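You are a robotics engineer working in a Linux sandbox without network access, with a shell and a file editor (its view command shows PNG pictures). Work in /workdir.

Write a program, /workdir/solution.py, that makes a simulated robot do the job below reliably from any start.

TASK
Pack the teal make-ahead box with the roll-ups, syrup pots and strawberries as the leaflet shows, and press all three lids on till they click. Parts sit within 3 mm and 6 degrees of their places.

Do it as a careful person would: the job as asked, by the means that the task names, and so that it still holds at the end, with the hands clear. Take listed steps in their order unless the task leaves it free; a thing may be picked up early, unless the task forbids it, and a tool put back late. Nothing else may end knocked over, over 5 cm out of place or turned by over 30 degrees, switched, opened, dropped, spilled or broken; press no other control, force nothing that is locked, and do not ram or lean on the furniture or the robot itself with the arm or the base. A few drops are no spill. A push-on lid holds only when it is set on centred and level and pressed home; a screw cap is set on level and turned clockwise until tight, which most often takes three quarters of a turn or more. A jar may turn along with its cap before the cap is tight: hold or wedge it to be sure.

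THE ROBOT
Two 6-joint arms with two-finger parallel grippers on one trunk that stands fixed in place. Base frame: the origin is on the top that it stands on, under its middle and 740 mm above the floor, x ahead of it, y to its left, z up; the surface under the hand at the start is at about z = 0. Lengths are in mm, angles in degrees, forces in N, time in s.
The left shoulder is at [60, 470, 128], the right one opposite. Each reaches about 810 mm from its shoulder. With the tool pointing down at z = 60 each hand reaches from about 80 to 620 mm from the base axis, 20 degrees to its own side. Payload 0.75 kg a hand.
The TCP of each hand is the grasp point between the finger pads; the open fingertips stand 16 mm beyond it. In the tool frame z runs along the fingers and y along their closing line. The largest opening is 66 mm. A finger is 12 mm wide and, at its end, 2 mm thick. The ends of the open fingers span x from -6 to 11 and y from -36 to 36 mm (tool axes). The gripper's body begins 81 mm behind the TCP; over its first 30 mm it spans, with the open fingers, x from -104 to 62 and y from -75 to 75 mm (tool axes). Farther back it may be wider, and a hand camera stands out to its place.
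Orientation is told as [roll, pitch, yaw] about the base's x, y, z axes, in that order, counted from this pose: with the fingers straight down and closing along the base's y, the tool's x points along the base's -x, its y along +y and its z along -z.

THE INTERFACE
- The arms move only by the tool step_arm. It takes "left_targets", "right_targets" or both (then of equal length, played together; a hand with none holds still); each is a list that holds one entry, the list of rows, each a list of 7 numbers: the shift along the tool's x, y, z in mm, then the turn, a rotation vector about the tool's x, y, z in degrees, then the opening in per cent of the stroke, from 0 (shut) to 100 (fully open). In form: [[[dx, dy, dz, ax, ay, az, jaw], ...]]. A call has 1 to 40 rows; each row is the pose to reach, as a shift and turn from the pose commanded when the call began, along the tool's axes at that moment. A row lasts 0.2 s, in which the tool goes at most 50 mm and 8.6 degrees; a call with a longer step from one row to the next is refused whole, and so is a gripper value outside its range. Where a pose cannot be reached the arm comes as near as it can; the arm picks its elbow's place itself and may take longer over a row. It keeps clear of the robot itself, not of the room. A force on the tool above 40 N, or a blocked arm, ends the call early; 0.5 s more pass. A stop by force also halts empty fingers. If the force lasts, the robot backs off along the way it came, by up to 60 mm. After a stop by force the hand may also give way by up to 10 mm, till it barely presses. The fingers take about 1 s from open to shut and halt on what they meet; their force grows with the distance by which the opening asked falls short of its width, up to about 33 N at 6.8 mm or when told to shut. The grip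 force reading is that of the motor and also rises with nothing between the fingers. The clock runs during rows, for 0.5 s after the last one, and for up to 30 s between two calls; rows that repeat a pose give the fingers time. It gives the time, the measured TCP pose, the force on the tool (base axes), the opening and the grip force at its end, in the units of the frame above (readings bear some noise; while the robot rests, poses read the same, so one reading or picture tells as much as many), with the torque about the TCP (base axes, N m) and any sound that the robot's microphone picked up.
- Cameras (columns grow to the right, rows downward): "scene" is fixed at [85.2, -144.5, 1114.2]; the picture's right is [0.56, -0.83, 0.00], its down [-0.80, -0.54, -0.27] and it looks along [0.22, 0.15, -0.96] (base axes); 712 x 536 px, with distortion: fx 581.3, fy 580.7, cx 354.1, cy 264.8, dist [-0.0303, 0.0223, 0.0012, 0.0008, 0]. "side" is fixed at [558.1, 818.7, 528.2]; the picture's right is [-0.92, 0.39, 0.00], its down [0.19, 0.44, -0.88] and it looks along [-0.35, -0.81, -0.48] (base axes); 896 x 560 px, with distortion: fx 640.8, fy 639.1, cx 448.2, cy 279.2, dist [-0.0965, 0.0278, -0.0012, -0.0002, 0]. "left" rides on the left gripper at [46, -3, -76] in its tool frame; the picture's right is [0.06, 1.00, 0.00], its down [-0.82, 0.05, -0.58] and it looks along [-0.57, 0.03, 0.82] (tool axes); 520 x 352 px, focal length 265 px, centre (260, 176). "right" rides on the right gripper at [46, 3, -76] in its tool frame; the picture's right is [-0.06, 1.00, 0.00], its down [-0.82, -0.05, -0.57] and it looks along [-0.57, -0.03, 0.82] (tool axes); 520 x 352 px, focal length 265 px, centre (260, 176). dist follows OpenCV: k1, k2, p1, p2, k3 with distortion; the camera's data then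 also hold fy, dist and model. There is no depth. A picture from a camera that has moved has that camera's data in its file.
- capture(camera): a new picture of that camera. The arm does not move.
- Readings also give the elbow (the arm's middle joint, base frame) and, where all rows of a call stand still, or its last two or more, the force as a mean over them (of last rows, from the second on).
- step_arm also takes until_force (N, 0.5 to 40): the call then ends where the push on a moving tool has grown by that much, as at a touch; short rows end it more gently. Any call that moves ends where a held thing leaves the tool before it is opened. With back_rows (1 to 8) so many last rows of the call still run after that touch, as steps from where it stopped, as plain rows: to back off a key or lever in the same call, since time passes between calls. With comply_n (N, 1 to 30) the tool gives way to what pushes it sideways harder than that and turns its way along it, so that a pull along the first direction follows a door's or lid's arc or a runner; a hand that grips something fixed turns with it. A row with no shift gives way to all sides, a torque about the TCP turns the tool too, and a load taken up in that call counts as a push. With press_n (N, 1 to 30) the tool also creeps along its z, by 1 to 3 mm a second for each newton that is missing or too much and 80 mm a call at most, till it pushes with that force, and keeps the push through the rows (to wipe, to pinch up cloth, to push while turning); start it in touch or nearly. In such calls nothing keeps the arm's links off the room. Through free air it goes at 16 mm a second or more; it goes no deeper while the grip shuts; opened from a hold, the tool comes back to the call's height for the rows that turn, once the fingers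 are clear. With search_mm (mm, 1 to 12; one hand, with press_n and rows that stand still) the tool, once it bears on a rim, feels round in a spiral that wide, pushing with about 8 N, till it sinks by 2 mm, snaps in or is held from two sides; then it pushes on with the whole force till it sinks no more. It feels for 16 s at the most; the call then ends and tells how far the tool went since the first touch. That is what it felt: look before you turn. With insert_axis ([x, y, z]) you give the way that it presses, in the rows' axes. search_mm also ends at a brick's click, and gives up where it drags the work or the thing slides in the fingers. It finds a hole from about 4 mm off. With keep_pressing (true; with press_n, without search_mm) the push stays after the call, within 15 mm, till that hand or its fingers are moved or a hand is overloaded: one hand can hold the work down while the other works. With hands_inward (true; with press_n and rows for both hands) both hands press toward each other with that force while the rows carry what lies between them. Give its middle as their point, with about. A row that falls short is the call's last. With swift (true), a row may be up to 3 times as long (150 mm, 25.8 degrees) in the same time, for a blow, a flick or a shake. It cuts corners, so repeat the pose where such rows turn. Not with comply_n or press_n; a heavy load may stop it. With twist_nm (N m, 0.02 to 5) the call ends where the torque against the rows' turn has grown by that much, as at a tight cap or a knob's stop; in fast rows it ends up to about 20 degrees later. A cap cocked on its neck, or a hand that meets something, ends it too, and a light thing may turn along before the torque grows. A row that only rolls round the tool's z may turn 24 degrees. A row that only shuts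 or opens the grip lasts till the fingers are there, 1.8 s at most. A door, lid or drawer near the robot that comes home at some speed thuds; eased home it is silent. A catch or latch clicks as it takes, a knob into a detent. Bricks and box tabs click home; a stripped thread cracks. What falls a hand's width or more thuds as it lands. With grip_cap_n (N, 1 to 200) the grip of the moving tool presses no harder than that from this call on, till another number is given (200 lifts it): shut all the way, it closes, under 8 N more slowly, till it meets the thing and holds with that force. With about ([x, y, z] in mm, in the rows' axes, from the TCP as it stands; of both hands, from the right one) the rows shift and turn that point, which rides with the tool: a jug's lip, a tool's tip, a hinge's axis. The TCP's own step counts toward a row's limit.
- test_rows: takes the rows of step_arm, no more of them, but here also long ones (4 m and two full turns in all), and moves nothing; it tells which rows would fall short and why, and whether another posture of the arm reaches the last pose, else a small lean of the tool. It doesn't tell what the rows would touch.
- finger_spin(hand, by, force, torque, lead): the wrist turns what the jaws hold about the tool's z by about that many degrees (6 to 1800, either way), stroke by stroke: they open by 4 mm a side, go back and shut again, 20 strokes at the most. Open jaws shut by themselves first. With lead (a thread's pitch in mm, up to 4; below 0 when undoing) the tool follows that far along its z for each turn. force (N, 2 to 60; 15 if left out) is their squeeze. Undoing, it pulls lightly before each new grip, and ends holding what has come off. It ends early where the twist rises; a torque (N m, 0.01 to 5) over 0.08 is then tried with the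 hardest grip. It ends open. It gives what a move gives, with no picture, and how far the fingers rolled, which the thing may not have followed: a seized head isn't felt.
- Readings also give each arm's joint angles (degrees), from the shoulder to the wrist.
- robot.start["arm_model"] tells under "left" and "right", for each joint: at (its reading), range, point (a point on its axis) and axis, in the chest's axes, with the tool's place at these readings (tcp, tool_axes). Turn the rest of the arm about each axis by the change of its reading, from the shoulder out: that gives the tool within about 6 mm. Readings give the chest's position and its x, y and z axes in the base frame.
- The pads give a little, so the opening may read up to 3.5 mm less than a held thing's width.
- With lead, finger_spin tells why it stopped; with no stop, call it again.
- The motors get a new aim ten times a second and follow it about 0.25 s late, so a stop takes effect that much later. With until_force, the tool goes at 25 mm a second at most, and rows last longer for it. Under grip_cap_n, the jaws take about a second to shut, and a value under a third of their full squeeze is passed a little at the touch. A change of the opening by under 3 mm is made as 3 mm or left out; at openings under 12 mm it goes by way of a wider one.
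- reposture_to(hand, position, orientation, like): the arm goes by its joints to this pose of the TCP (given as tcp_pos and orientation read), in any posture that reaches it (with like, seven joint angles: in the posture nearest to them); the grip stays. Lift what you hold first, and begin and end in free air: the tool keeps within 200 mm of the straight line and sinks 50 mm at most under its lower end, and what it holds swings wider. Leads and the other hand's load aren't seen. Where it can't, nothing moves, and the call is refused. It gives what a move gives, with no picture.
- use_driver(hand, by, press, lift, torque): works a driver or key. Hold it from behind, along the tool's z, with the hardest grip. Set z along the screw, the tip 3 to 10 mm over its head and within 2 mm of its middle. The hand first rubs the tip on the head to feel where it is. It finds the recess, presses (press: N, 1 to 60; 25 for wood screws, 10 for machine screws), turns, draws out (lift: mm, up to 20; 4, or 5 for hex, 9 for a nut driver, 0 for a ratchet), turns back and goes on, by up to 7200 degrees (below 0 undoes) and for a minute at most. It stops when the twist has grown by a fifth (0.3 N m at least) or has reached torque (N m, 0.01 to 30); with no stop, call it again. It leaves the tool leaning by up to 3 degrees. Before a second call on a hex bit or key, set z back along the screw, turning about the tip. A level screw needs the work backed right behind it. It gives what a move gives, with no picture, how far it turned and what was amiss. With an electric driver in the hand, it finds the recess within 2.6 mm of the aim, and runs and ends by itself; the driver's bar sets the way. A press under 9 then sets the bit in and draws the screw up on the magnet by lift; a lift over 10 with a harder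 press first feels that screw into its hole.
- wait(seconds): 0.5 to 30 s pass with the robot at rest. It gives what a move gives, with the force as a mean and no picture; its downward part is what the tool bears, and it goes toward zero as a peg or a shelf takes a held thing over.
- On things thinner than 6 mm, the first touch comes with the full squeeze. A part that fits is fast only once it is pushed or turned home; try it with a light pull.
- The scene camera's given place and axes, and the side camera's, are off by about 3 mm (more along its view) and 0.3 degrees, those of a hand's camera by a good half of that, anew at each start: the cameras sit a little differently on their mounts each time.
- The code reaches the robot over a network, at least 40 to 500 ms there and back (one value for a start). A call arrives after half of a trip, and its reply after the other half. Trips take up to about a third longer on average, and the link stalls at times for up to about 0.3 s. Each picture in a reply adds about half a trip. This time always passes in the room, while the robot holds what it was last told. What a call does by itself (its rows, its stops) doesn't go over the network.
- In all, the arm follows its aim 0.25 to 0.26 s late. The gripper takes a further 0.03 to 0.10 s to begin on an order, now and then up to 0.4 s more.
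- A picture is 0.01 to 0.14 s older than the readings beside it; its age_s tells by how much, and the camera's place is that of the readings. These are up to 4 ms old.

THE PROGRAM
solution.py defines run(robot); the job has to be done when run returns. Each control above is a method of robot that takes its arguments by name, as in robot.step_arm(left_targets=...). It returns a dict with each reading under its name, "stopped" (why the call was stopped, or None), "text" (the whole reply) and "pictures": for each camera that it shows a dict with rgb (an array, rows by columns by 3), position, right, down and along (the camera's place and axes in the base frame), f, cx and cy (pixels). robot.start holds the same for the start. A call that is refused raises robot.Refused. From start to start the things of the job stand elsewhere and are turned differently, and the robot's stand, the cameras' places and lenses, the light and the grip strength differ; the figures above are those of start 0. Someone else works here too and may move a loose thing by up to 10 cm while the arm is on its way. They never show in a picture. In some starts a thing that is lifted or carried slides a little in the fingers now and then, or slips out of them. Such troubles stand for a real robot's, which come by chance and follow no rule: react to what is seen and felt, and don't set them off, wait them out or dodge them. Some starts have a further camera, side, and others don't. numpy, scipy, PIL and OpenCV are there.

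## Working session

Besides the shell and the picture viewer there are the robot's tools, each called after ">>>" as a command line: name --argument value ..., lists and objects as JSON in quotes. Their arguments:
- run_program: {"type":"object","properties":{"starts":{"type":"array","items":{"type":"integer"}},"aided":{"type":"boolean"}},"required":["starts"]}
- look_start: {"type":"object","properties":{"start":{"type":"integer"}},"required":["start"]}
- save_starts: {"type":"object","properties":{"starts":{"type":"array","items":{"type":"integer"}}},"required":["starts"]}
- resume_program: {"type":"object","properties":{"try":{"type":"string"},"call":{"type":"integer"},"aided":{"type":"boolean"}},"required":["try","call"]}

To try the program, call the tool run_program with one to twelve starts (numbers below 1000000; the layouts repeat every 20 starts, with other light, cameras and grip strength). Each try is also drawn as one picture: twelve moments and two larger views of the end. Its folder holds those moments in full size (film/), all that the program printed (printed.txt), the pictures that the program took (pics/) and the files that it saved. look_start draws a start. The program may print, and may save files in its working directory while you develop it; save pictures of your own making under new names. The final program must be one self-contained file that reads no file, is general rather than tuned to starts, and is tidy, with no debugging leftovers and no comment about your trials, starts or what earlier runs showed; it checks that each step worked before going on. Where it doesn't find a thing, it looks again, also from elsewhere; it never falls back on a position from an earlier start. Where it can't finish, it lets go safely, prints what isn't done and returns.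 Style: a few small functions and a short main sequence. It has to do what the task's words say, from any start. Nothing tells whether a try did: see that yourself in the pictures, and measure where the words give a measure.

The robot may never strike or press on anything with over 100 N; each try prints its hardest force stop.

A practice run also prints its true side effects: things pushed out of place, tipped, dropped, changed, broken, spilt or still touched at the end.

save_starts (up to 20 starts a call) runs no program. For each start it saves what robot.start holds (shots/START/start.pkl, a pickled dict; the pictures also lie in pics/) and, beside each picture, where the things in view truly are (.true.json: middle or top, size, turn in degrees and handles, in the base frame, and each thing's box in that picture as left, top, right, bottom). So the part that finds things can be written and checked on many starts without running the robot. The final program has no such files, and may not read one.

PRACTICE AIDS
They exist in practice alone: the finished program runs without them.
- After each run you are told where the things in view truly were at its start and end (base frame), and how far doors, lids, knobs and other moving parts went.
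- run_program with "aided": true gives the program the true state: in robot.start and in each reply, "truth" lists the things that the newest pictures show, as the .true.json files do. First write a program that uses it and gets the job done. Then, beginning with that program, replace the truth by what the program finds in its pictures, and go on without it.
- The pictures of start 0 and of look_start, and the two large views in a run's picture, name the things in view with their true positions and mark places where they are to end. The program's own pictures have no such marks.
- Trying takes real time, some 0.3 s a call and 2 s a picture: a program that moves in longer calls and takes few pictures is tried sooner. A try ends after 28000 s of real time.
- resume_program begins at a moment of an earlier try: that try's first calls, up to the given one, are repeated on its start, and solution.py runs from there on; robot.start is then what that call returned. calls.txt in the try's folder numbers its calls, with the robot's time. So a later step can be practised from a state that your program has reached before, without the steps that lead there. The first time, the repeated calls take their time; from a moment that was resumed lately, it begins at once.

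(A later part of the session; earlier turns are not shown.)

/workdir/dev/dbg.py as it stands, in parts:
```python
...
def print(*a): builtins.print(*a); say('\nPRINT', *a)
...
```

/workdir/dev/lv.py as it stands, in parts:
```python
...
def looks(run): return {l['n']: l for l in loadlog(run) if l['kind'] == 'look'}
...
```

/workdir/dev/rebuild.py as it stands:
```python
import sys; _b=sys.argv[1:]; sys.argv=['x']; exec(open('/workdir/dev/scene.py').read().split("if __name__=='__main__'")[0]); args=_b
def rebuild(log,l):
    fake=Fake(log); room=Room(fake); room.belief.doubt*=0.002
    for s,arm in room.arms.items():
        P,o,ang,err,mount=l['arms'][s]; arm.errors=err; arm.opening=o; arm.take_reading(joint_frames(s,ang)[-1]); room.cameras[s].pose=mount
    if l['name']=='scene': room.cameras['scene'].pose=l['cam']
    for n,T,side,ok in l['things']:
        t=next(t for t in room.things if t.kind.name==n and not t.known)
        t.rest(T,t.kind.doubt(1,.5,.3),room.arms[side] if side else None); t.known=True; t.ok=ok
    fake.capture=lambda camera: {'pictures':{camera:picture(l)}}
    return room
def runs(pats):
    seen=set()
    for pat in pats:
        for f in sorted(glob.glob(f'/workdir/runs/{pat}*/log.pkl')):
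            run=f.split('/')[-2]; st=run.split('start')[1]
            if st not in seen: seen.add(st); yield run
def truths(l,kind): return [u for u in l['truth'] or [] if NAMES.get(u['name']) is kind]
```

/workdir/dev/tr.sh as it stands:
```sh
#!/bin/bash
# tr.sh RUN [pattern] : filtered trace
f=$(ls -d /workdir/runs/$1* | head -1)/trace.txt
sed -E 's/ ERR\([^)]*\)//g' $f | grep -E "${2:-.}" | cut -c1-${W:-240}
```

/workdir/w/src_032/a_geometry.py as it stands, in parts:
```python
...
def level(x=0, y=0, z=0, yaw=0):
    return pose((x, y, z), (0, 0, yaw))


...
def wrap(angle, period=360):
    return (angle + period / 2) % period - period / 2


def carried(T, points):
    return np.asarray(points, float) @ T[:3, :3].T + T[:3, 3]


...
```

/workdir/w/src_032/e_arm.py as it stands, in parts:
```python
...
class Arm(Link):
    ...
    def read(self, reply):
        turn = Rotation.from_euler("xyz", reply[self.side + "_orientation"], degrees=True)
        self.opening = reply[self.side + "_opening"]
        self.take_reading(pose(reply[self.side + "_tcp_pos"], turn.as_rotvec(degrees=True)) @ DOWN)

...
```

View /workdir/w/s.png

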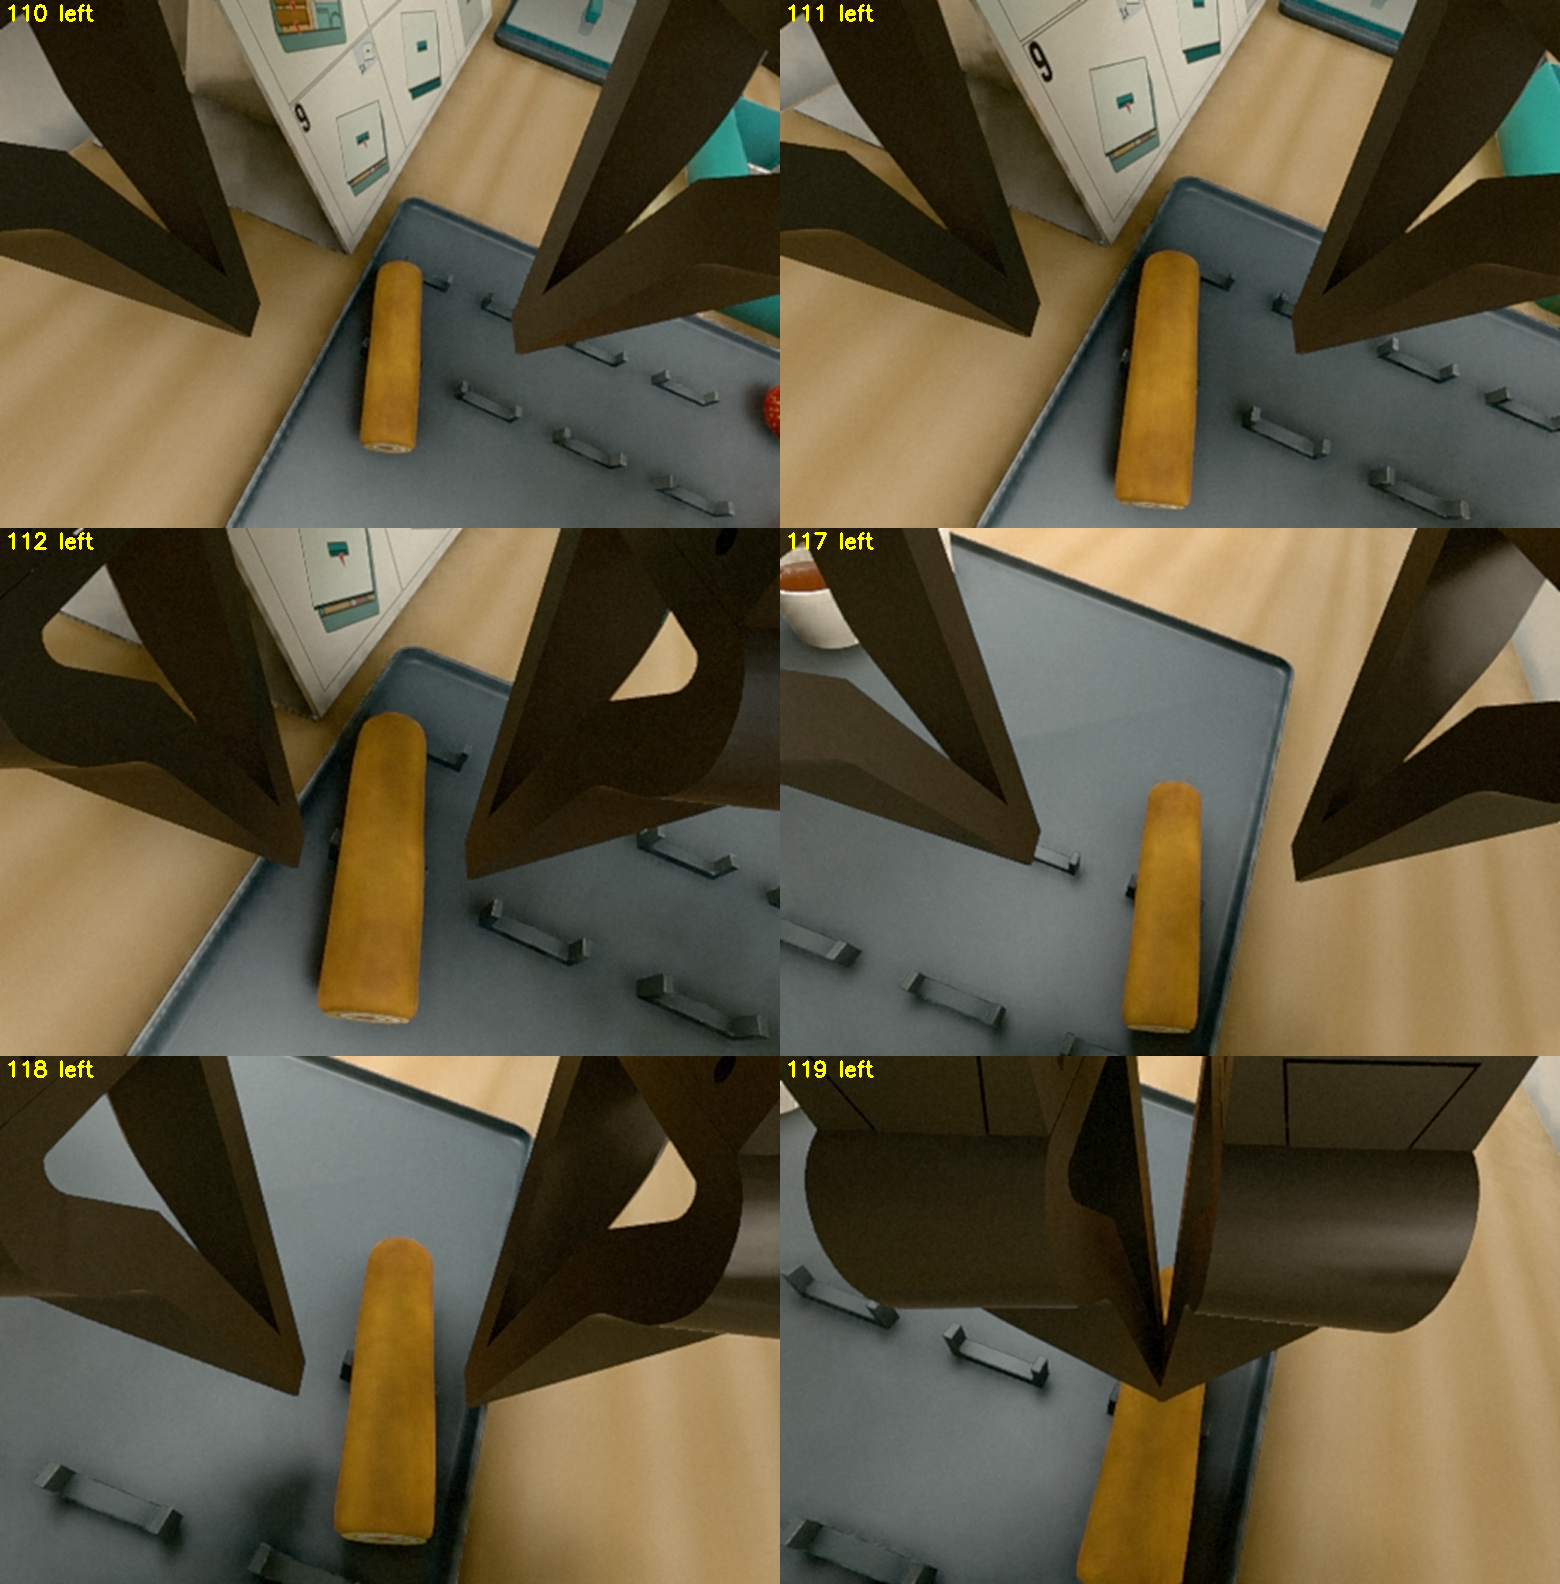

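```bash
cd /workdir && W=200 dev/tr.sh 039_start86 | awk '/fill strawberry/{c++} c>=1' | awk '/fill box lid/{exit} {print}' | sed -E 's/LOOK ([0-9]+) (#[0-9]+) (left|right) [0-9.]+s:.*(strawberry[^;]*<[^;]*).*/LOOK \1 \3 \4/' | grep -v -E "^LOOK [0-9]+ #" | cut -c1-170 | head -150
```

```text
-- fill strawberry
-- approach strawberry left
  #480 t=790 r (316.2 -229.8 210.6 | -70.0 tilt 31.1) o65.6 F[1.5, 0.8, 0.5] g0.1    miss [ 1.4 -1.  -1.2]
  #481 t=794 l (275.1 181.3 139.8 | 4.5 tilt 0.1) o66.0 F[-0.6, 1.0, 0.0] g0.1    miss [-0.1 -0.9  0.3]
LOOK 186 left strawberry <0.99/0.99/3 1.00/1.00/0>
  #483 t=796 l (239.4 179.3 93.3 | 4.7 tilt 0.1) o66.0 F[1.7, -2.5, -0.2] g0.1    miss [-1.1 -0.2 -2.7]
LOOK 187 left strawberry <0.97/0.97/1 0.98/0.98/0>
CHECK strawberry False offset [215.33   1.58  85.2 ] tries 0 rel [  0.1 215.3   1.6   0.    0.  -85.2]
-- grasp strawberry left
  #485 t=799 l (238.8 179.9 92.8 | 4.7 tilt 0.0) o48.1 F[1.5, -1.1, 0.4] g0.0   
  #486 t=802 l (240.3 178.7 60.0 | 4.3 tilt 0.2) o48.1 F[0.6, -0.7, 1.8] g0.0 {'until_force': 15}   miss [-0.2 -0.9  0.5]
LOOK 188 left strawberry <0.97/0.97/0 0.97/0.97/0>
  #488 t=804 l (240.8 179.7 27.3 | 4.4 tilt 0.2) o48.1 F[-0.3, -0.5, 2.0] g0.0 {'until_force': 15}   miss [0.3 0.2 1. ]
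  #489 t=806 l (240.1 180.6 26.1 | 4.3 tilt 0.1) o40.7 F[-0.7, -1.2, 3.1] g4.7 {'grip_cap_n': 5}  
  #490 t=808 l (240.6 182.0 50.9 | 4.2 tilt 0.2) o40.6 F[-0.9, 0.4, -2.8] g4.1    miss [ 0.6  1.4 -0.2]
LOOK 189 left strawberry <0.87/0.87/1 0.87/0.87/0>
-- insert strawberry left
-- carry strawberry left
  #492 t=811 l (241.7 184.7 121.4 | 3.8 tilt 0.4) o40.6 F[-0.5, 0.2, -2.5] g4.4    miss [ 0.1  1.4 -0.5]
  #493 t=814 l (242.4 -37.9 121.1 | 89.8 tilt 0.2) o40.6 F[-1.0, 5.4, -1.4] g3.9    miss [ 0.2  0.5 -0.8]
LOOK 190 left strawberry <0.91/0.91/0 0.92/0.92/0>
LOOK 191 right strawberry <0.91/0.91/1 0.89/0.89/0>
  #496 t=820 l (241.8 -37.0 48.9 | 90.0 tilt 0.1) o40.6 F[0.4, -0.8, 1.4] g4.4    miss [0.2 0.6 1.4]
  #497 t=821 l (242.7 -37.1 37.7 | 90.7 tilt 0.4) o40.6 F[0.8, -0.2, 1.0] g4.2    miss [1.2 0.5 0.2]
LOOK 192 left strawberry <0.87/0.87/0 0.87/0.87/0>
LOOK 193 right strawberry <0.70/0.70/0 0.83/0.83/0>
  #500 t=823 l (242.5 -36.3 36.0 | 90.6 tilt 0.4) o40.6 F[-1.2, 4.9, -0.3] g3.6    miss [0.9 1.2 0.4] OFF [ 1.6 11.5  0.2]
  #501 t=825 l (240.9 -37.2 27.3 | 90.5 tilt 0.5) o40.6 F[-0.2, 0.3, 1.4] g4.3    miss [-0.7  0.3 -0.9]
LOOK 194 left strawberry <0.83/0.83/1 0.84/0.84/0>
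LOOK 195 right strawberry <0.71/0.71/0 0.82/0.82/0> OFF [2.1 2.8 0.4]
  #504 t=827 l (241.3 -37.1 26.0 | 90.4 tilt 0.3) o40.6 F[3.2, -5.1, -0.2] g3.5    miss [-0.1  0.2 -2.1]
  #505 t=828 l (241.5 -38.0 28.9 | 90.4 tilt 0.6) o40.6 F[1.5, -5.3, -0.5] g4.3    miss [ 0.1 -0.7  0.8]
-- let_go strawberry box left
  #506 t=829 l (241.9 -37.3 29.3 | 89.9 tilt 0.8) o44.8 F[1.4, -1.3, -0.6] g0.0   
  #507 t=832 l (240.6 -38.6 96.3 | 89.7 tilt 0.7) o46.6 F[1.5, -0.8, -1.0] g0.1    miss [-0.5 -1.5  0.3]
-- approach strawberry right
  #508 t=835 l (315.1 156.7 212.5 | 69.9 tilt 31.9) o65.6 F[2.1, -2.0, 0.9] g0.1    miss [ 0.4 -3.   1.5]
  #509 t=838 r (238.9 -67.9 137.5 | -90.6 tilt 0.2) o65.6 F[-1.6, -2.9, -0.7] g0.1    miss [-2.9 -1.3 -0.4]
LOOK 196 right strawberry <0.99/0.99/1 1.00/1.00/0> d[-1.3 -0.1  0.   0.  -0.1
  #511 t=840 r (240.3 -33.1 95.2 | -90.8 tilt 0.2) o65.6 F[-0.6, -2.6, -0.6] g0.1    miss [-1.  -1.3 -0.8]
LOOK 197 right strawberry <0.99/0.99/1 0.98/0.98/0>
CHECK strawberry True offset [0.78 0.27 0.2 ] tries 1 rel [-0.7 -0.4  0.2  0.1 -0.1 -0.2] TRUE in box (36.0 46.0 4.3 | 89.0 tilt 0.0) 0
-- fill strawberry
-- approach strawberry left
  #514 t=845 r (221.8 -227.0 211.9 | -70.3 tilt 31.6) o65.6 F[1.6, 1.7, 1.1] g0.1    miss [1.  1.2 0.1]
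  #515 t=849 l (271.5 257.7 139.0 | 4.7 tilt 0.1) o65.6 F[2.6, -1.3, 0.5] g0.1    miss [ 0.2  0.4 -0.1]
LOOK 199 left strawberry <0.99/0.99/0 1.00/1.00/0>
  #517 t=851 l (235.5 253.1 96.4 | 4.5 tilt 0.1) o65.6 F[1.6, -1.6, 0.2] g0.1    miss [-0.9 -1.4  0.4]
LOOK 200 left strawberry <1.00/1.00/1 1.00/1.00/0>
CHECK strawberry False offset [303.2    1.24  85.1 ] tries 0 rel [ 89.9 289.6   1.2   0.1   0.1 -85.1]
-- grasp strawberry left
  #519 t=852 l (234.8 253.8 95.2 | 4.5 tilt 0.1) o58.6 F[1.0, -1.5, 0.5] g0.1   
  #520 t=855 l (234.7 255.7 58.4 | 4.6 tilt 0.1) o58.6 F[-0.7, 0.2, 0.7] g0.1 {'until_force': 15}   miss [-1.8  1.2 -0.7]
LOOK 201 left strawberry <0.96/0.96/0 0.95/0.95/0>
  #522 t=858 l (235.7 254.4 26.3 | 4.7 tilt 0.1) o58.6 F[-0.5, 0.1, 1.6] g0.0 {'until_force': 15}   miss [-0.8 -0.2  0.4]
  #523 t=860 l (235.7 253.9 24.7 | 4.4 tilt 0.2) o41.2 F[1.3, -1.7, 3.7] g3.0 {'grip_cap_n': 5}  
  #524 t=862 l (234.9 254.1 49.6 | 4.4 tilt 0.5) o41.2 F[0.3, 0.2, -2.5] g2.7    miss [-0.8  0.2 -0.1]
LOOK 202 left strawberry <0.88/0.88/0 0.90/0.90/0>
-- insert strawberry left
-- carry strawberry left
  #526 t=864 l (234.5 256.4 121.6 | 4.5 tilt 0.7) o41.2 F[-0.1, 0.4, -2.2] g3.2    miss [-1.2  1.   0.6]
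  #527 t=870 l (147.5 -37.8 120.9 | 89.7 tilt 0.2) o41.2 F[-1.3, 4.6, -1.5] g2.7    miss [-0.2  0.2  0. ]
LOOK 203 left strawberry <0.92/0.92/1 0.93/0.93/0>
LOOK 204 right strawberry <0.94/0.94/1 0.95/0.95/0>
  #530 t=875 l (146.7 -38.6 46.9 | 90.5 tilt 0.4) o41.2 F[0.3, 0.2, 2.1] g3.4    miss [-0.9 -0.7  0.4]
  #531 t=876 l (146.6 -37.7 37.1 | 90.0 tilt 0.4) o41.2 F[0.3, -0.8, 0.7] g3.1    miss [-1.   0.3  0.5]
LOOK 205 left strawberry <0.92/0.92/0 0.89/0.89/0>
LOOK 206 right strawberry <0.80/0.80/0 0.78/0.78/0>
  #534 t=878 l (148.3 -38.7 35.4 | 90.0 tilt 0.6) o41.2 F[-0.5, 2.4, 0.4] g3.1    miss [ 0.7 -0.7  0.7] OFF [ 1.1 11.8  0.3]
  #535 t=880 l (149.5 -36.0 26.2 | 90.7 tilt 0.3) o39.9 F[0.4, 2.6, 2.0] g5.8    miss [ 1.9  1.9 -1.1]
LOOK 207 left strawberry <0.75/0.75/1 0.90/0.90/0>
LOOK 208 right strawberry <0.71/0.71/0 0.70/0.70/0> OFF [2.9 2.3 1.5]
  #538 t=883 l (149.7 -37.6 26.2 | 89.3 tilt 1.0) o40.0 F[1.3, -0.8, -0.9] g5.6    miss [ 2.4 -0.6 -1.2]
  #539 t=884 l (149.0 -36.5 28.1 | 89.5 tilt 1.1) o39.9 F[2.6, -5.5, -1.0] g5.7    miss [1.7 0.5 0.7]
  #540 t=885 l (148.6 -36.0 28.2 | 89.5 tilt 0.8) o39.9 F[1.1, 0.9, 1.3] g5.8    miss [1.3 1.  0.8]
-- let_go strawberry box left
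  #541 t=891 l (149.0 -36.1 28.4 | 89.3 tilt 0.7) o42.3 F[1.5, 3.8, 1.7] g0.0   
  #542 t=894 l (144.9 -36.7 95.7 | 88.9 tilt 0.6) o48.9 F[0.8, -0.2, -1.6] g0.1    miss [-3.5 -1.1 -0.3]
-- approach strawberry right
  #543 t=897 l (217.0 157.2 211.9 | 69.8 tilt 32.0) o65.9 F[1.4, -3.2, 0.3] g0.0    miss [-3.8 -3.1  0.9]
  #544 t=900 r (148.7 -65.7 138.2 | -90.4 tilt 0.1) o65.6 F[-1.2, -2.9, -0.7] g0.1    miss [-0.4 -0.3  0.3]
  #546 t=902 r (147.9 -30.3 94.9 | -90.4 tilt 0.1) o65.6 F[-0.6, -2.1, 0.5] g0.0    miss [ 0.8 -1.2 -1.1]
LOOK 210 right strawberry <0.97/0.97/0 0.97/0.97/
CHECK strawberry False offset [2.27 0.51 0.01] tries 1 rel [ 1.2  2.   0.5 -0.1  0.  -0. ] TRUE in box (33.0 -46.0 4.3 | 89.0 tilt 0.0) 0
-- shift strawberry right
-- grasp strawberry right
  #549 t=906 r (147.2 -28.5 95.3 | -90.5 tilt 0.1) o47.6 F[0.5, -2.0, 0.0] g0.1   
  #550 t=908 r (146.6 -30.0 57.7 | -90.3 tilt 0.2) o47.6 F[0.5, -0.2, 0.9] g0.1 {'until_force': 15}   miss [-0.3 -0.6 -0.7]
LOOK 212 right strawberry <0.91/0.91/0 0.92/0.92/0>
  #552 t=911 r (148.1 -28.7 31.6 | -90.4 tilt 0.2) o47.4 F[1.5, 0.0, 2.1] g0.1 {'until_force': 15}   miss [1.4 0.8 0.4]
  #553 t=913 r (147.5 -29.2 31.0 | -90.4 tilt 0.2) o39.4 F[0.0, 0.9, 3.7] g4.4 {'grip_cap_n': 5}  
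  #554 t=914 r (146.1 -31.3 34.6 | -90.6 tilt 0.2) o39.6 F[0.5, 3.5, -1.2] g4.3    miss [ 0.4 -0.1  0.6]
LOOK 213 right strawberry <0.85/0.85/1 0.88/0.88/1>
LOOK 214 left strawberry <0.92/0.92/0 1.00/1.00/0>
-- let_go strawberry box right
  #557 t=917 r (145.8 -31.6 35.0 | -90.7 tilt 0.2) o46.5 F[1.0, 3.4, -1.9] g0.0   
  #558 t=920 r (146.0 -31.6 96.6 | -91.2 tilt 0.3) o46.6 F[0.7, 1.0, -1.5] g0.0    miss [ 0.1 -0.2  0.6]
-- approach strawberry right
  #559 t=922 r (145.8 -66.4 138.0 | -91.2 tilt 0.4) o65.6 F[0.5, 2.6, -0.1] g0.1    miss [0.7 0.5 0.1]
LOOK 215 right strawberry <0.43/0.43/5 0.88/0.88/3> d[-2.
  #561 t=924 r (144.4 -25.2 98.0 | -83.1 tilt 0.1) o65.6 F[-0.5, -2.5, 0.2] g0.1    miss [1.7 0.2 2. ]
LOOK 216 right strawberry <0.78/0.78/2 0.75/0.75/
CHECK strawberry False offset [6.33 0.36 7.45] tries 2 rel [-2.7  5.7  0.3 -0.1 -0.3  7.4] TRUE in box (28.0 -51.0 4.3 | 95.0 tilt 0.0) 29
-- shift strawberry right
-- grasp strawberry right
  #564 t=927 r (143.9 -24.5 98.3 | -83.2 tilt 0.1) o46.6 F[0.8, -0.6, 0.3] g0.0   
  #565 t=930 r (141.4 -27.0 57.3 | -83.3 tilt 0.3) o46.6 F[-0.6, -0.6, 1.1] g0.0 {'until_force': 15}   miss [-1.  -1.3 -0.8]
LOOK 218 right strawberry <0.76/0.76/0 0.74/0.74/0>
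  #567 t=933 r (147.3 -25.5 35.5 | -83.8 tilt 0.4) o46.1 F[0.9, -3.2, 8.3] g0.1 {'until_force': 15}   miss [4.8 0.2 4.6]
PRINT Setback: the fingers do not get round the strawberry
-- recover
  #568 t=935 r (145.1 -31.6 85.8 | -83.6 tilt 1.9) o46.6 F[0.3, 0.0, -0.2] g0.0   
  #569 t=937 r (147.4 -31.7 155.5 | -83.7 tilt 1.9) o46.6 F[1.1, 1.4, -1.1] g0.1   
-- approach strawberry right
  #570 t=941 r (148.1 -83.1 132.3 | -83.2 tilt 9.7) o65.6 F[0.8, 3.4, -0.3] g0.2    miss [-1.2 -1.7  0. ]
LOOK 219 right strawberry <0.56/0.56/1 0.79/0.79/1> d[ 2.3 -0.2  0
  #572 t=943 r (147.0 -39.3 96.5 | -77.0 tilt 10.1) o65.6 F[-1.1, -1.7, -0.4] g0.0    miss [-0.6  0.2  0.2]
LOOK 220 right strawberry <0.79/0.79/1 0.86/0.86/0> d[ 0.1  0.2 -0.  -0.1 -
CHECK strawberry False offset [ 6.22  0.46 11.99] tries 3 rel [-0.3  6.2  0.3 -0.2 -0.6 12. ] TRUE in box (28.0 -49.0 4.3 | 96.0 tilt 0.0) 29
-- shift strawberry right
-- grasp strawberry right
  #575 t=946 r (146.7 -37.3 96.1 | -76.9 tilt 10.1) o46.6 F[-0.5, -1.4, -0.1] g0.2   
  #576 t=949 r (146.1 -32.5 57.4 | -78.6 tilt 10.0) o46.6 F[0.5, -0.2, 1.7] g0.1 {'until_force': 15}   miss [ 0.4 -0.7 -0.9]
LOOK 222 right strawberry <0.55/0.55/1 0.57/0.57/0>
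  #578 t=952 r (147.2 -28.0 32.1 | -78.3 tilt 10.3) o46.2 F[1.3, -0.6, 4.4] g0.1 {'until_force': 15}   miss [ 2.5 -1.   0.7]
  #579 t=954 r (147.7 -28.1 31.3 | -78.0 tilt 10.2) o40.4 F[1.5, -1.0, 5.8] g3.9 {'grip_cap_n': 5}  
  #580 t=956 r (145.2 -36.1 33.1 | -90.6 tilt 10.5) o40.3 F[0.5, 2.9, -0.9] g3.7    miss [-0.2 -1.  -1.4]
LOOK 223 right strawberry <0.70/0.70/1 0.74/0.74/1>
LOOK 224 left strawberry <0.63/0.63/0 0.65/0.65/0>
  #583 t=959 r (146.4 -36.9 32.7 | -91.2 tilt 10.1) o40.3 F[-0.3, -2.5, 0.8] g4.1    miss [ 1.1 -2.  -1.1]
  #584 t=960 r (144.9 -35.4 33.1 | -91.0 tilt 10.1) o40.3 F[-0.9, -2.9, 1.0] g4.5    miss [-0.4 -0.5 -0.6]
-- let_go strawberry box right
  #585 t=961 r (147.7 -35.5 33.8 | -91.3 tilt 10.1) o47.1 F[0.7, -2.7, 0.1] g0.1   
  #586 t=964 r (147.2 -46.4 96.1 | -91.4 tilt 10.4) o47.3 F[0.1, 0.1, -0.6] g0.0    miss [-0.6  0.3 -0.2]
-- approach strawberry right
  #587 t=965 r (147.0 -66.9 137.7 | -90.9 tilt 0.2) o66.0 F[-0.2, -3.3, -1.0] g0.0    miss [-0.2  0.6 -0.2]
LOOK 225 right strawberry <0.77/0.77/3 0.80/0.80/1> d[-2.
  #589 t=968 r (144.4 -30.3 97.9 | -91.6 tilt 0.3) o66.0 F[0.1, -1.9, 0.5] g0.0    miss [-0.7  1.5  1.9]
LOOK 226 right strawberry <0.80/0.80/1 0.86/0.86/
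CHECK strawberry True offset [0.37 0.22 2.17] tries 4 rel [ 0.  -0.4  0.1 -0.1 -0.2 -2.2] TRUE in box (35.0 -48.0 4.3 | 82.0 tilt 0.0) 29
  #592 t=974 r (249.6 -489.8 250.2 | -129.9 tilt 0.1) o66.0 F[0.8, -0.3, -0.9] g0.0    miss [-0.4  0.2  0.2]
  #593 t=977 l (182.0 41.8 177.5 | 105.4 tilt 3.3) o65.9 F[-0.9, 2.9, -0.3] g0.1    miss [-1.4  1.4 -0.4]
  #595 t=982 l (247.5 490.5 250.5 | 130.0 tilt 0.1) o65.9 F[1.5, -0.5, 1.7] g0.1    miss [-2.5  0.5  0.5]
  #596 t=986 r (184.7 -38.1 179.5 | -105.8 tilt 3.3) o66.0 F[-1.2, -3.3, -1.5] g0.0    miss [ 0.9 -0.9  1.3]
CHECK strawberry False offset [ 0.72  0.37 13.39] tries 4 rel [  0.2  -0.7   0.2  -0.2  -0.4 -13.4] TRUE in box (35.0 -48.0 4.3 | 82.0 tilt 0.0) 29
-- fill strawberry
-- approach strawberry right
  #598 t=992 l (217.7 158.6 209.7 | 70.3 tilt 31.8) o65.9 F[-1.2, 1.1, -0.1] g0.1    miss [-0.3 -1.5 -1.3]
  #599 t=993 r (138.5 -67.4 138.0 | -104.1 tilt 0.2) o66.0 F[0.6, 3.1, 0.6] g0.0    miss [ 1.1 -1.3 -0.1]
LOOK 230 right strawberry <0.72/0.72/0 0.86/0.86/1>
```

```bash
cd /workdir && cat dev/story.py dev/berry.py | head -80; for r in runs/03[3-9]_*; do grep -E "CHECK strawberry.*TRUE|^-- shift strawberry|^-- insert strawberry|^-- fill strawberry" $r/trace.txt | sed -E 's/CHECK strawberry (True|False) offset \[ *([0-9.]+).*TRUE in box \(([^|]*)\| ([-0-9.]+) tilt 0.0\) ([0-9]+).*/[\2: \3\4 t\5]/; s/-- (shift|insert|fill) strawberry.*/\1/' | tr '\n' ' ' | sed "s#^#$(basename $r) #" | cut -c1-330; echo; done | grep -E "shift|t[1-9]"
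```

```text
"""story.py RUNPREFIX kind: per seat, the checks (believed rel | true) and the shifts"""
import sys, glob, re
kind = sys.argv[-1]
for pat in sys.argv[1:-1]:
  for d in sorted(glob.glob(f'/workdir/runs/{pat}*')):
    try: L = open(d + '/trace.txt').read().split('\n')
    except Exception: continue
    cur = None
    for l in L + ['-- fill end']:
        if l.startswith('-- fill'):
            if cur: print(d.split('/')[-1].replace('_start', ':'), ' '.join(cur))
            cur = [] if l.startswith('-- fill ' + kind) else None
        elif cur is not None:
            if l.startswith('-- shift'): cur.append('SHIFT')
            elif l.startswith('PRINT'): cur.append('!' + l[15:45] + '!')
            elif l.startswith('CHECK ' + kind) and 'TRUE' in l:
                m = re.search(r'(True|False) offset \[\s*([-\d.]+)\s+([-\d.]+)\s+([-\d.]+)\s*\].*rel \[\s*([-\d.]+)\s+([-\d.]+).*TRUE in box \(([-\d.]+) ([-\d.]+) \S+ \| (\S+) tilt \S+ (\S+)', l)
                if m: cur.append('[%s %s°: %s %s | %s %s %s t%s]' % (m[2], m[4][:3], m[5], m[6], m[7], m[8], m[9].split('.')[0], m[10]))
"""true berry poses in the box round each release"""
exec(open('/workdir/dev/rebuild.py').read())
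np.set_printoptions(precision=1,suppress=True,linewidth=200)
for pat in args:
  for f in sorted(glob.glob(f'/workdir/runs/{pat}*/log.pkl')):
    run=f.split('/')[-2]; log=loadlog(run); L=[l for l in log if l['kind']=='look' and l['name']!='scene']
    def tr(l,near):
        b=truths(l,BOX)
        if not b: return
        B=inv(level(*b[0]['centre'][:2],0,b[0]['yaw'])); u=truths(l,BERRY)
        if not u: return
        u=min(u,key=lambda u:norm(carried(B,u['centre'])[:2]-near)); p=carried(B,u['centre'])
        if norm(p[:2]-near)>20: return
        return '(%.0f %.0f z%.0f y%.0f t%d)'%(p[0]-36.6,p[1]-np.sign(p[1])*47,p[2]-20.3,wrap(u['yaw']-b[0]['yaw']-90),u['tilt'])
    for i,l in enumerate(L[:-4]):
        for t in l['things']:
            if t[2] and t[0]=='strawberry' and not any(s[0]==t[0] and s[2] for s in L[i+1]['things']):
                Bb=[t[1] for t in l['things'] if t[0]=='box']
                if not Bb: continue
                rel=inv(Bb[0])@t[1]; near=rel[:2,3]
                if norm(abs(near)-(37,47))>10: continue
                last=[x for x in (tr(m,near) for m in L[i+1:]) if x]
                if last: print(run,l['n'],t[2][0],'bel z%.1f'%(rel[2,3]-4),'lean',twist(level(yaw=-90)@rel)[3:5],'held',tr(l,near),'free',last[0],'end',last[-1] if last[-1]!=last[0] else '')
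037_start60 fill insert [1.07: 36.0 46.0 4.3 90.0 t0] fill insert [1.17: 36.2 -45.6 4.3 91.0 t0] 
037_start72 fill insert [1.35: 37.0 46.0 4.3 91.0 t0] fill insert [0.43: 36.2 -46.6 4.3 89.0 t0] 
037_start73 fill insert [1.01: 36.0 46.0 4.3 91.0 t0] fill insert [0.79: 36.0 -46.0 4.3 91.0 t0] 
037_start74 fill insert [2.15: 38.0 47.0 4.3 91.0 t0] shift [2.19: 38.0 47.0 4.3 91.0 t0] shift [1.02: 35.0 48.0 4.3 89.0 t0] fill insert [1.38: 36.2 -45.6 4.3 90.0 t0] 
037_start77 fill insert [1.95: 38.0 46.0 4.3 90.0 t0] shift [0.59: 36.0 47.0 4.3 90.0 t0] fill insert [0.87: 37.2 -45.7 4.3 91.0 t0] 
037_start78 fill insert [2.22: 39.0 47.0 4.3 90.0 t0] shift [1.36: 37.0 49.0 4.3 88.0 t0] fill insert [0.75: 37.0 -46.0 4.3 89.0 t0] 
037_start79 fill insert [1.97: 38.0 46.0 4.3 90.0 t0] shift [7.21: 28.0 44.0 4.3 94.0 t29] shift [7.14: 28.0 44.0 4.3 94.0 t29] shift [6.01: 30.0 43.0 4.3 85.0 t29] shift [5.66: 30.0 45.0 4.3 68.0 t29] shift [3.37: 30.0 45.0 4.3 68.0 t29] [5.14: 30.0 45.0 4.3 68.0 t29] shift [0.89: 35.0 47.0 4.3 79.0 t29] fill insert [1.68: 37.2
037_start80 fill insert [2.18: 38.8 45.3 4.3 90.0 t0] shift [1.44: 38.8 48.3 4.3 88.0 t0] fill insert [0.65: 37.2 -46.7 4.3 89.0 t0] 
037_start81 fill insert [1.: 36.0 47.0 4.3 90.0 t0] fill insert [0.37: 37.0 -46.0 4.3 90.0 t0] 
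037_start82 fill insert [3.32: 39.0 46.0 4.3 91.0 t0] shift [1.53: 38.0 47.0 4.3 91.0 t0] fill insert [1.99: 39.0 -45.0 4.3 91.0 t0] shift [1.05: 36.0 -48.0 4.3 91.0 t0] 
039_start83 fill insert [0.65: 36.8 47.4 4.3 91.0 t0] fill insert [0.87: 37.4 -45.3 4.3 90.0 t0] 
039_start84 fill insert [1.3: 37.0 47.0 4.3 91.0 t0] fill insert [1.1: 36.2 -46.6 4.3 89.0 t0] 
039_start86 fill insert [0.78: 36.0 46.0 4.3 89.0 t0] fill insert [2.27: 33.0 -46.0 4.3 89.0 t0] shift [6.33: 28.0 -51.0 4.3 95.0 t29] shift [6.22: 28.0 -49.0 4.3 96.0 t29] shift [0.37: 35.0 -48.0 4.3 82.0 t29] [0.72: 35.0 -48.0 4.3 82.0 t29] fill [0.86: 35.0 -48.0 4.3 82.0 t29] shift [0.13: 34.0 -49.0 4.3 96.0 t29] shift [1.4: 
039_start87 fill insert [0.89: 36.0 46.0 4.3 89.0 t0] fill insert [0.52: 36.2 -46.6 4.3 90.0 t0] 
039_start88 fill insert [0.75: 37.7 46.7 4.3 89.0 t0] fill insert [5.94: 28.5 -44.0 4.3 67.0 t29] [6.: 28.5 -43.0 4.3 67.0 t29] [6.94: 28.5 -44.0 4.3 67.0 t29] [10.51: 36.8 -35.3 6.3 46.0 t24] [13.98: 36.8 -35.3 6.3 46.0 t24] [13.14: 36.8 -36.3 6.3 45.0 t21] [13.58: 36.8 -36.3 6.3 45.0 t21] [13.89: 36.8 -36.3 6.3 45.0 t21] [14.:
039_start89 fill insert [1.17: 37.0 46.0 4.3 90.0 t0] fill insert [1.14: 37.0 -46.0 4.3 90.0 t0] 
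039_start90 fill insert [0.71: 36.0 47.0 4.3 89.0 t0] fill insert [1.35: 37.0 -46.0 4.3 90.0 t0] 
039_start91 fill insert [0.66: 35.0 46.0 4.3 89.0 t0] fill insert [1.08: 36.2 -46.6 4.3 90.0 t0] 
039_start92 fill insert [1.24: 34.2 46.6 4.3 90.0 t0] fill insert [0.58: 35.8 -46.4 4.3 91.0 t0] 
039_start93 fill insert [1.37: 36.0 46.0 4.3 88.0 t0] fill insert [1.53: 37.2 -45.7 4.3 90.0 t0] 
039_start94 fill insert [1.18: 37.8 46.3 4.3 89.0 t0] fill insert [1.25: 37.2 -45.7 4.3 90.0 t0] grep: runs/033_start60/trace.txt: No such file or directory
grep: runs/034_start60/trace.txt: No such file or directory
grep: runs/035_start60/trace.txt: No such file or directory
grep: runs/036_start60/trace.txt: No such file or directory
```

```bash
cd /workdir && cat > dev/berrytrue.py <<'E'
"""berrytrue.py RUN from to : true berries in the box frame at each look"""
import sys
exec(open('/workdir/dev/lv.py').read().split("if __name__")[0])
L=looks(sys.argv[1])
for n in range(int(sys.argv[2]),int(sys.argv[3])+1):
    if n not in L: continue
    l=L[n]; T=l['truth'] or []
    b=[t for t in T if t['name']=='make-ahead box']
    if b: B=inv(level(*b[0]['centre'][:2],0,b[0]['yaw'])); by=b[0]['yaw']
    held=[t[0]+':'+t[2] for t in l['things'] if t[2]]
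    print(n,l['name'],held,[('%.1f %.1f %.0f'%tuple(carried(B,t['centre'])),round(wrap(t['yaw']-by)),t['tilt'],t['size']) for t in T if 'strawberry' in t['name']])
E
python3 dev/berrytrue.py 039_start86 203 226; for r in 037_start74 037_start77 037_start78 037_start79 037_start80 037_start82; do echo $r; n=$(grep -A6 -m1 "shift strawberry" runs/$r/trace.txt | grep -m1 -o "LOOK [0-9]*" | cut -d' ' -f2); python3 dev/berrytrue.py $r $n $((n+3)); done
```

```text
203 left ['strawberry:left'] [('35.0 -48.0 117', 89, 0, [43.0, 33.0, 32.0]), ('36.0 46.0 20', 89, 0, [43.0, 33.0, 32.0])]
204 right ['strawberry:left'] [('35.0 -48.0 117', 89, 0, [43.0, 33.0, 32.0]), ('36.0 46.0 20', 89, 0, [43.0, 33.0, 32.0])]
205 left ['strawberry:left'] [('34.0 -48.0 33', 89, 1, [43.0, 33.0, 32.0]), ('36.0 46.0 20', 89, 0, [43.0, 33.0, 32.0])]
206 right ['strawberry:left'] [('34.0 -48.0 32', 89, 1, [43.0, 33.0, 32.0]), ('36.0 46.0 20', 89, 0, [43.0, 33.0, 32.0])]
207 left ['strawberry:left'] [('33.0 -46.0 21', 90, 0, [43.0, 33.0, 32.0]), ('36.0 46.0 20', 89, 0, [43.0, 33.0, 32.0])]
208 right ['strawberry:left'] [('33.0 -46.0 21', 90, 0, [43.0, 33.0, 32.0]), ('36.0 46.0 20', 89, 0, [43.0, 33.0, 32.0])]
209 right [] [('33.0 -46.0 20', 89, 0, [43.0, 33.0, 32.0]), ('36.0 47.0 20', 89, 0, [43.0, 33.0, 32.0])]
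210 right [] [('33.0 -46.0 20', 89, 0, [43.0, 33.0, 32.0]), ('36.0 47.0 20', 89, 0, [43.0, 33.0, 32.0])]
211 left [] [('33.0 -46.0 20', 89, 0, [43.0, 33.0, 32.0]), ('36.0 47.0 20', 89, 0, [43.0, 33.0, 32.0])]
212 right [] [('33.0 -46.0 20', 89, 0, [43.0, 33.0, 32.0]), ('36.0 47.0 20', 89, 0, [43.0, 33.0, 32.0])]
213 right ['strawberry:right'] [('35.0 -46.0 23', 89, 0, [43.0, 33.0, 32.0]), ('36.0 47.0 20', 89, 0, [43.0, 33.0, 32.0])]
214 left ['strawberry:right'] [('35.0 -46.0 23', 89, 0, [43.0, 33.0, 32.0]), ('36.0 47.0 20', 89, 0, [43.0, 33.0, 32.0])]
215 right [] [('28.0 -51.0 20', 95, 29, [43.0, 33.0, 32.0]), ('36.0 47.0 20', 89, 0, [43.0, 33.0, 32.0])]
216 right [] [('28.0 -51.0 20', 95, 29, [43.0, 33.0, 32.0]), ('36.0 47.0 20', 89, 0, [43.0, 33.0, 32.0])]
217 left [] [('28.0 -51.0 20', 95, 29, [43.0, 33.0, 32.0]), ('36.0 47.0 20', 89, 0, [43.0, 33.0, 32.0])]
218 right [] [('28.0 -51.0 20', 95, 29, [43.0, 33.0, 32.0]), ('36.0 47.0 20', 89, 0, [43.0, 33.0, 32.0])]
219 right [] [('28.0 -49.0 20', 96, 29, [43.0, 33.0, 32.0]), ('36.0 47.0 20', 89, 0, [43.0, 33.0, 32.0])]
220 right [] [('28.0 -49.0 20', 96, 29, [43.0, 33.0, 32.0]), ('36.0 47.0 20', 89, 0, [43.0, 33.0, 32.0])]
221 left [] [('28.0 -49.0 20', 96, 29, [43.0, 33.0, 32.0]), ('36.0 47.0 20', 89, 0, [43.0, 33.0, 32.0])]
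222 right [] [('28.0 -49.0 20', 96, 29, [43.0, 33.0, 32.0]), ('36.0 47.0 20', 89, 0, [43.0, 33.0, 32.0])]
223 right ['strawberry:right'] [('35.0 -48.0 22', 83, 28, [43.0, 33.0, 32.0]), ('36.0 46.0 20', 89, 0, [43.0, 33.0, 32.0])]
224 left ['strawberry:right'] [('36.0 -48.0 22', 83, 28, [43.0, 33.0, 32.0]), ('36.0 46.0 20', 89, 0, [43.0, 33.0, 32.0])]
225 right [] [('35.0 -48.0 20', 82, 29, [43.0, 33.0, 32.0]), ('36.0 46.0 20', 89, 0, [43.0, 33.0, 32.0])]
226 right [] [('35.0 -48.0 20', 82, 29, [43.0, 33.0, 32.0]), ('36.0 46.0 20', 89, 0, [43.0, 33.0, 32.0])]
037_start74
190 left [] [('-285.0 62.0 21', 0, 0, [43.0, 33.0, 32.0]), ('38.0 47.0 20', 91, 0, [43.0, 33.0, 32.0])]
191 left [] [('-285.0 62.0 21', 0, 0, [43.0, 33.0, 32.0]), ('38.0 47.0 20', 91, 0, [43.0, 33.0, 32.0])]
192 left [] [('-285.0 62.0 21', 0, 0, [43.0, 33.0, 32.0]), ('38.0 47.0 20', 91, 0, [43.0, 33.0, 32.0])]
193 right [] [('-285.0 62.0 21', 0, 0, [43.0, 33.0, 32.0]), ('38.0 47.0 20', 91, 0, [43.0, 33.0, 32.0])]
037_start77
197 right [] [('-255.0 56.0 21', 0, 0, [43.0, 33.0, 32.0]), ('38.0 46.0 20', 90, 0, [43.0, 33.0, 32.0])]
198 right ['strawberry:right'] [('-255.0 56.0 21', 0, 0, [43.0, 33.0, 32.0]), ('36.0 46.0 23', 90, 1, [43.0, 33.0, 32.0])]
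199 left ['strawberry:right'] [('-255.0 56.0 21', 0, 0, [43.0, 33.0, 32.0]), ('36.0 46.0 23', 90, 1, [43.0, 33.0, 32.0])]
200 right [] [('-255.0 56.0 21', 0, 0, [43.0, 33.0, 32.0]), ('36.0 47.0 20', 90, 0, [43.0, 33.0, 32.0])]
037_start78
199 left [] [('-285.0 58.0 21', 0, 0, [43.0, 33.0, 32.0]), ('39.0 47.0 20', 90, 0, [43.0, 33.0, 32.0])]
200 left ['strawberry:left'] [('-285.0 58.0 21', 0, 0, [43.0, 33.0, 32.0]), ('35.0 49.0 21', 89, 1, [43.0, 33.0, 32.0])]
201 right ['strawberry:left'] [('-285.0 58.0 21', 0, 0, [43.0, 33.0, 32.0]), ('35.0 49.0 22', 89, 1, [43.0, 33.0, 32.0])]
202 left [] [('-285.0 58.0 21', 0, 0, [43.0, 33.0, 32.0]), ('37.0 49.0 20', 88, 0, [43.0, 33.0, 32.0])]
037_start79
186 right [] [('-256.0 62.0 21', 0, 0, [43.0, 33.0, 32.0]), ('38.0 46.0 20', 90, 0, [43.0, 33.0, 32.0])]
187 right ['strawberry:right'] [('-256.0 62.0 21', 0, 0, [43.0, 33.0, 32.0]), ('36.0 48.0 22', 89, 2, [43.0, 33.0, 32.0])]
188 left ['strawberry:right'] [('-256.0 62.0 21', 0, 0, [43.0, 33.0, 32.0]), ('36.0 48.0 22', 89, 2, [43.0, 33.0, 32.0])]
189 right [] [('-256.0 62.0 21', 0, 0, [43.0, 33.0, 32.0]), ('28.0 44.0 20', 94, 29, [43.0, 33.0, 32.0])]
037_start80
191 right [] [('-262.8 70.6 21', -1, 0, [43.0, 33.0, 32.0]), ('38.8 45.3 20', 90, 0, [43.0, 33.0, 32.0])]
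192 right ['strawberry:right'] [('-262.8 70.6 21', -1, 0, [43.0, 33.0, 32.0]), ('36.9 49.4 21', 87, 7, [43.0, 33.0, 32.0])]
193 left ['strawberry:right'] [('-262.8 70.6 21', -1, 0, [43.0, 33.0, 32.0]), ('36.9 49.4 21', 87, 7, [43.0, 33.0, 32.0])]
194 right [] [('-262.8 70.6 21', -1, 0, [43.0, 33.0, 32.0]), ('38.8 48.3 20', 88, 0, [43.0, 33.0, 32.0])]
037_start82
184 left [] [('-296.0 48.0 21', 0, 0, [43.0, 33.0, 32.0]), ('39.0 46.0 20', 91, 0, [43.0, 33.0, 32.0])]
185 left ['strawberry:left'] [('-296.0 48.0 21', 0, 0, [43.0, 33.0, 32.0]), ('36.0 46.0 24', 91, 0, [43.0, 33.0, 32.0])]
186 right ['strawberry:left'] [('-296.0 48.0 21', 0, 0, [43.0, 33.0, 32.0]), ('35.0 46.0 24', 91, 0, [43.0, 33.0, 32.0])]
187 left [] [('-296.0 48.0 21', 0, 0, [43.0, 33.0, 32.0]), ('38.0 47.0 20', 91, 0, [43.0, 33.0, 32.0])]
```

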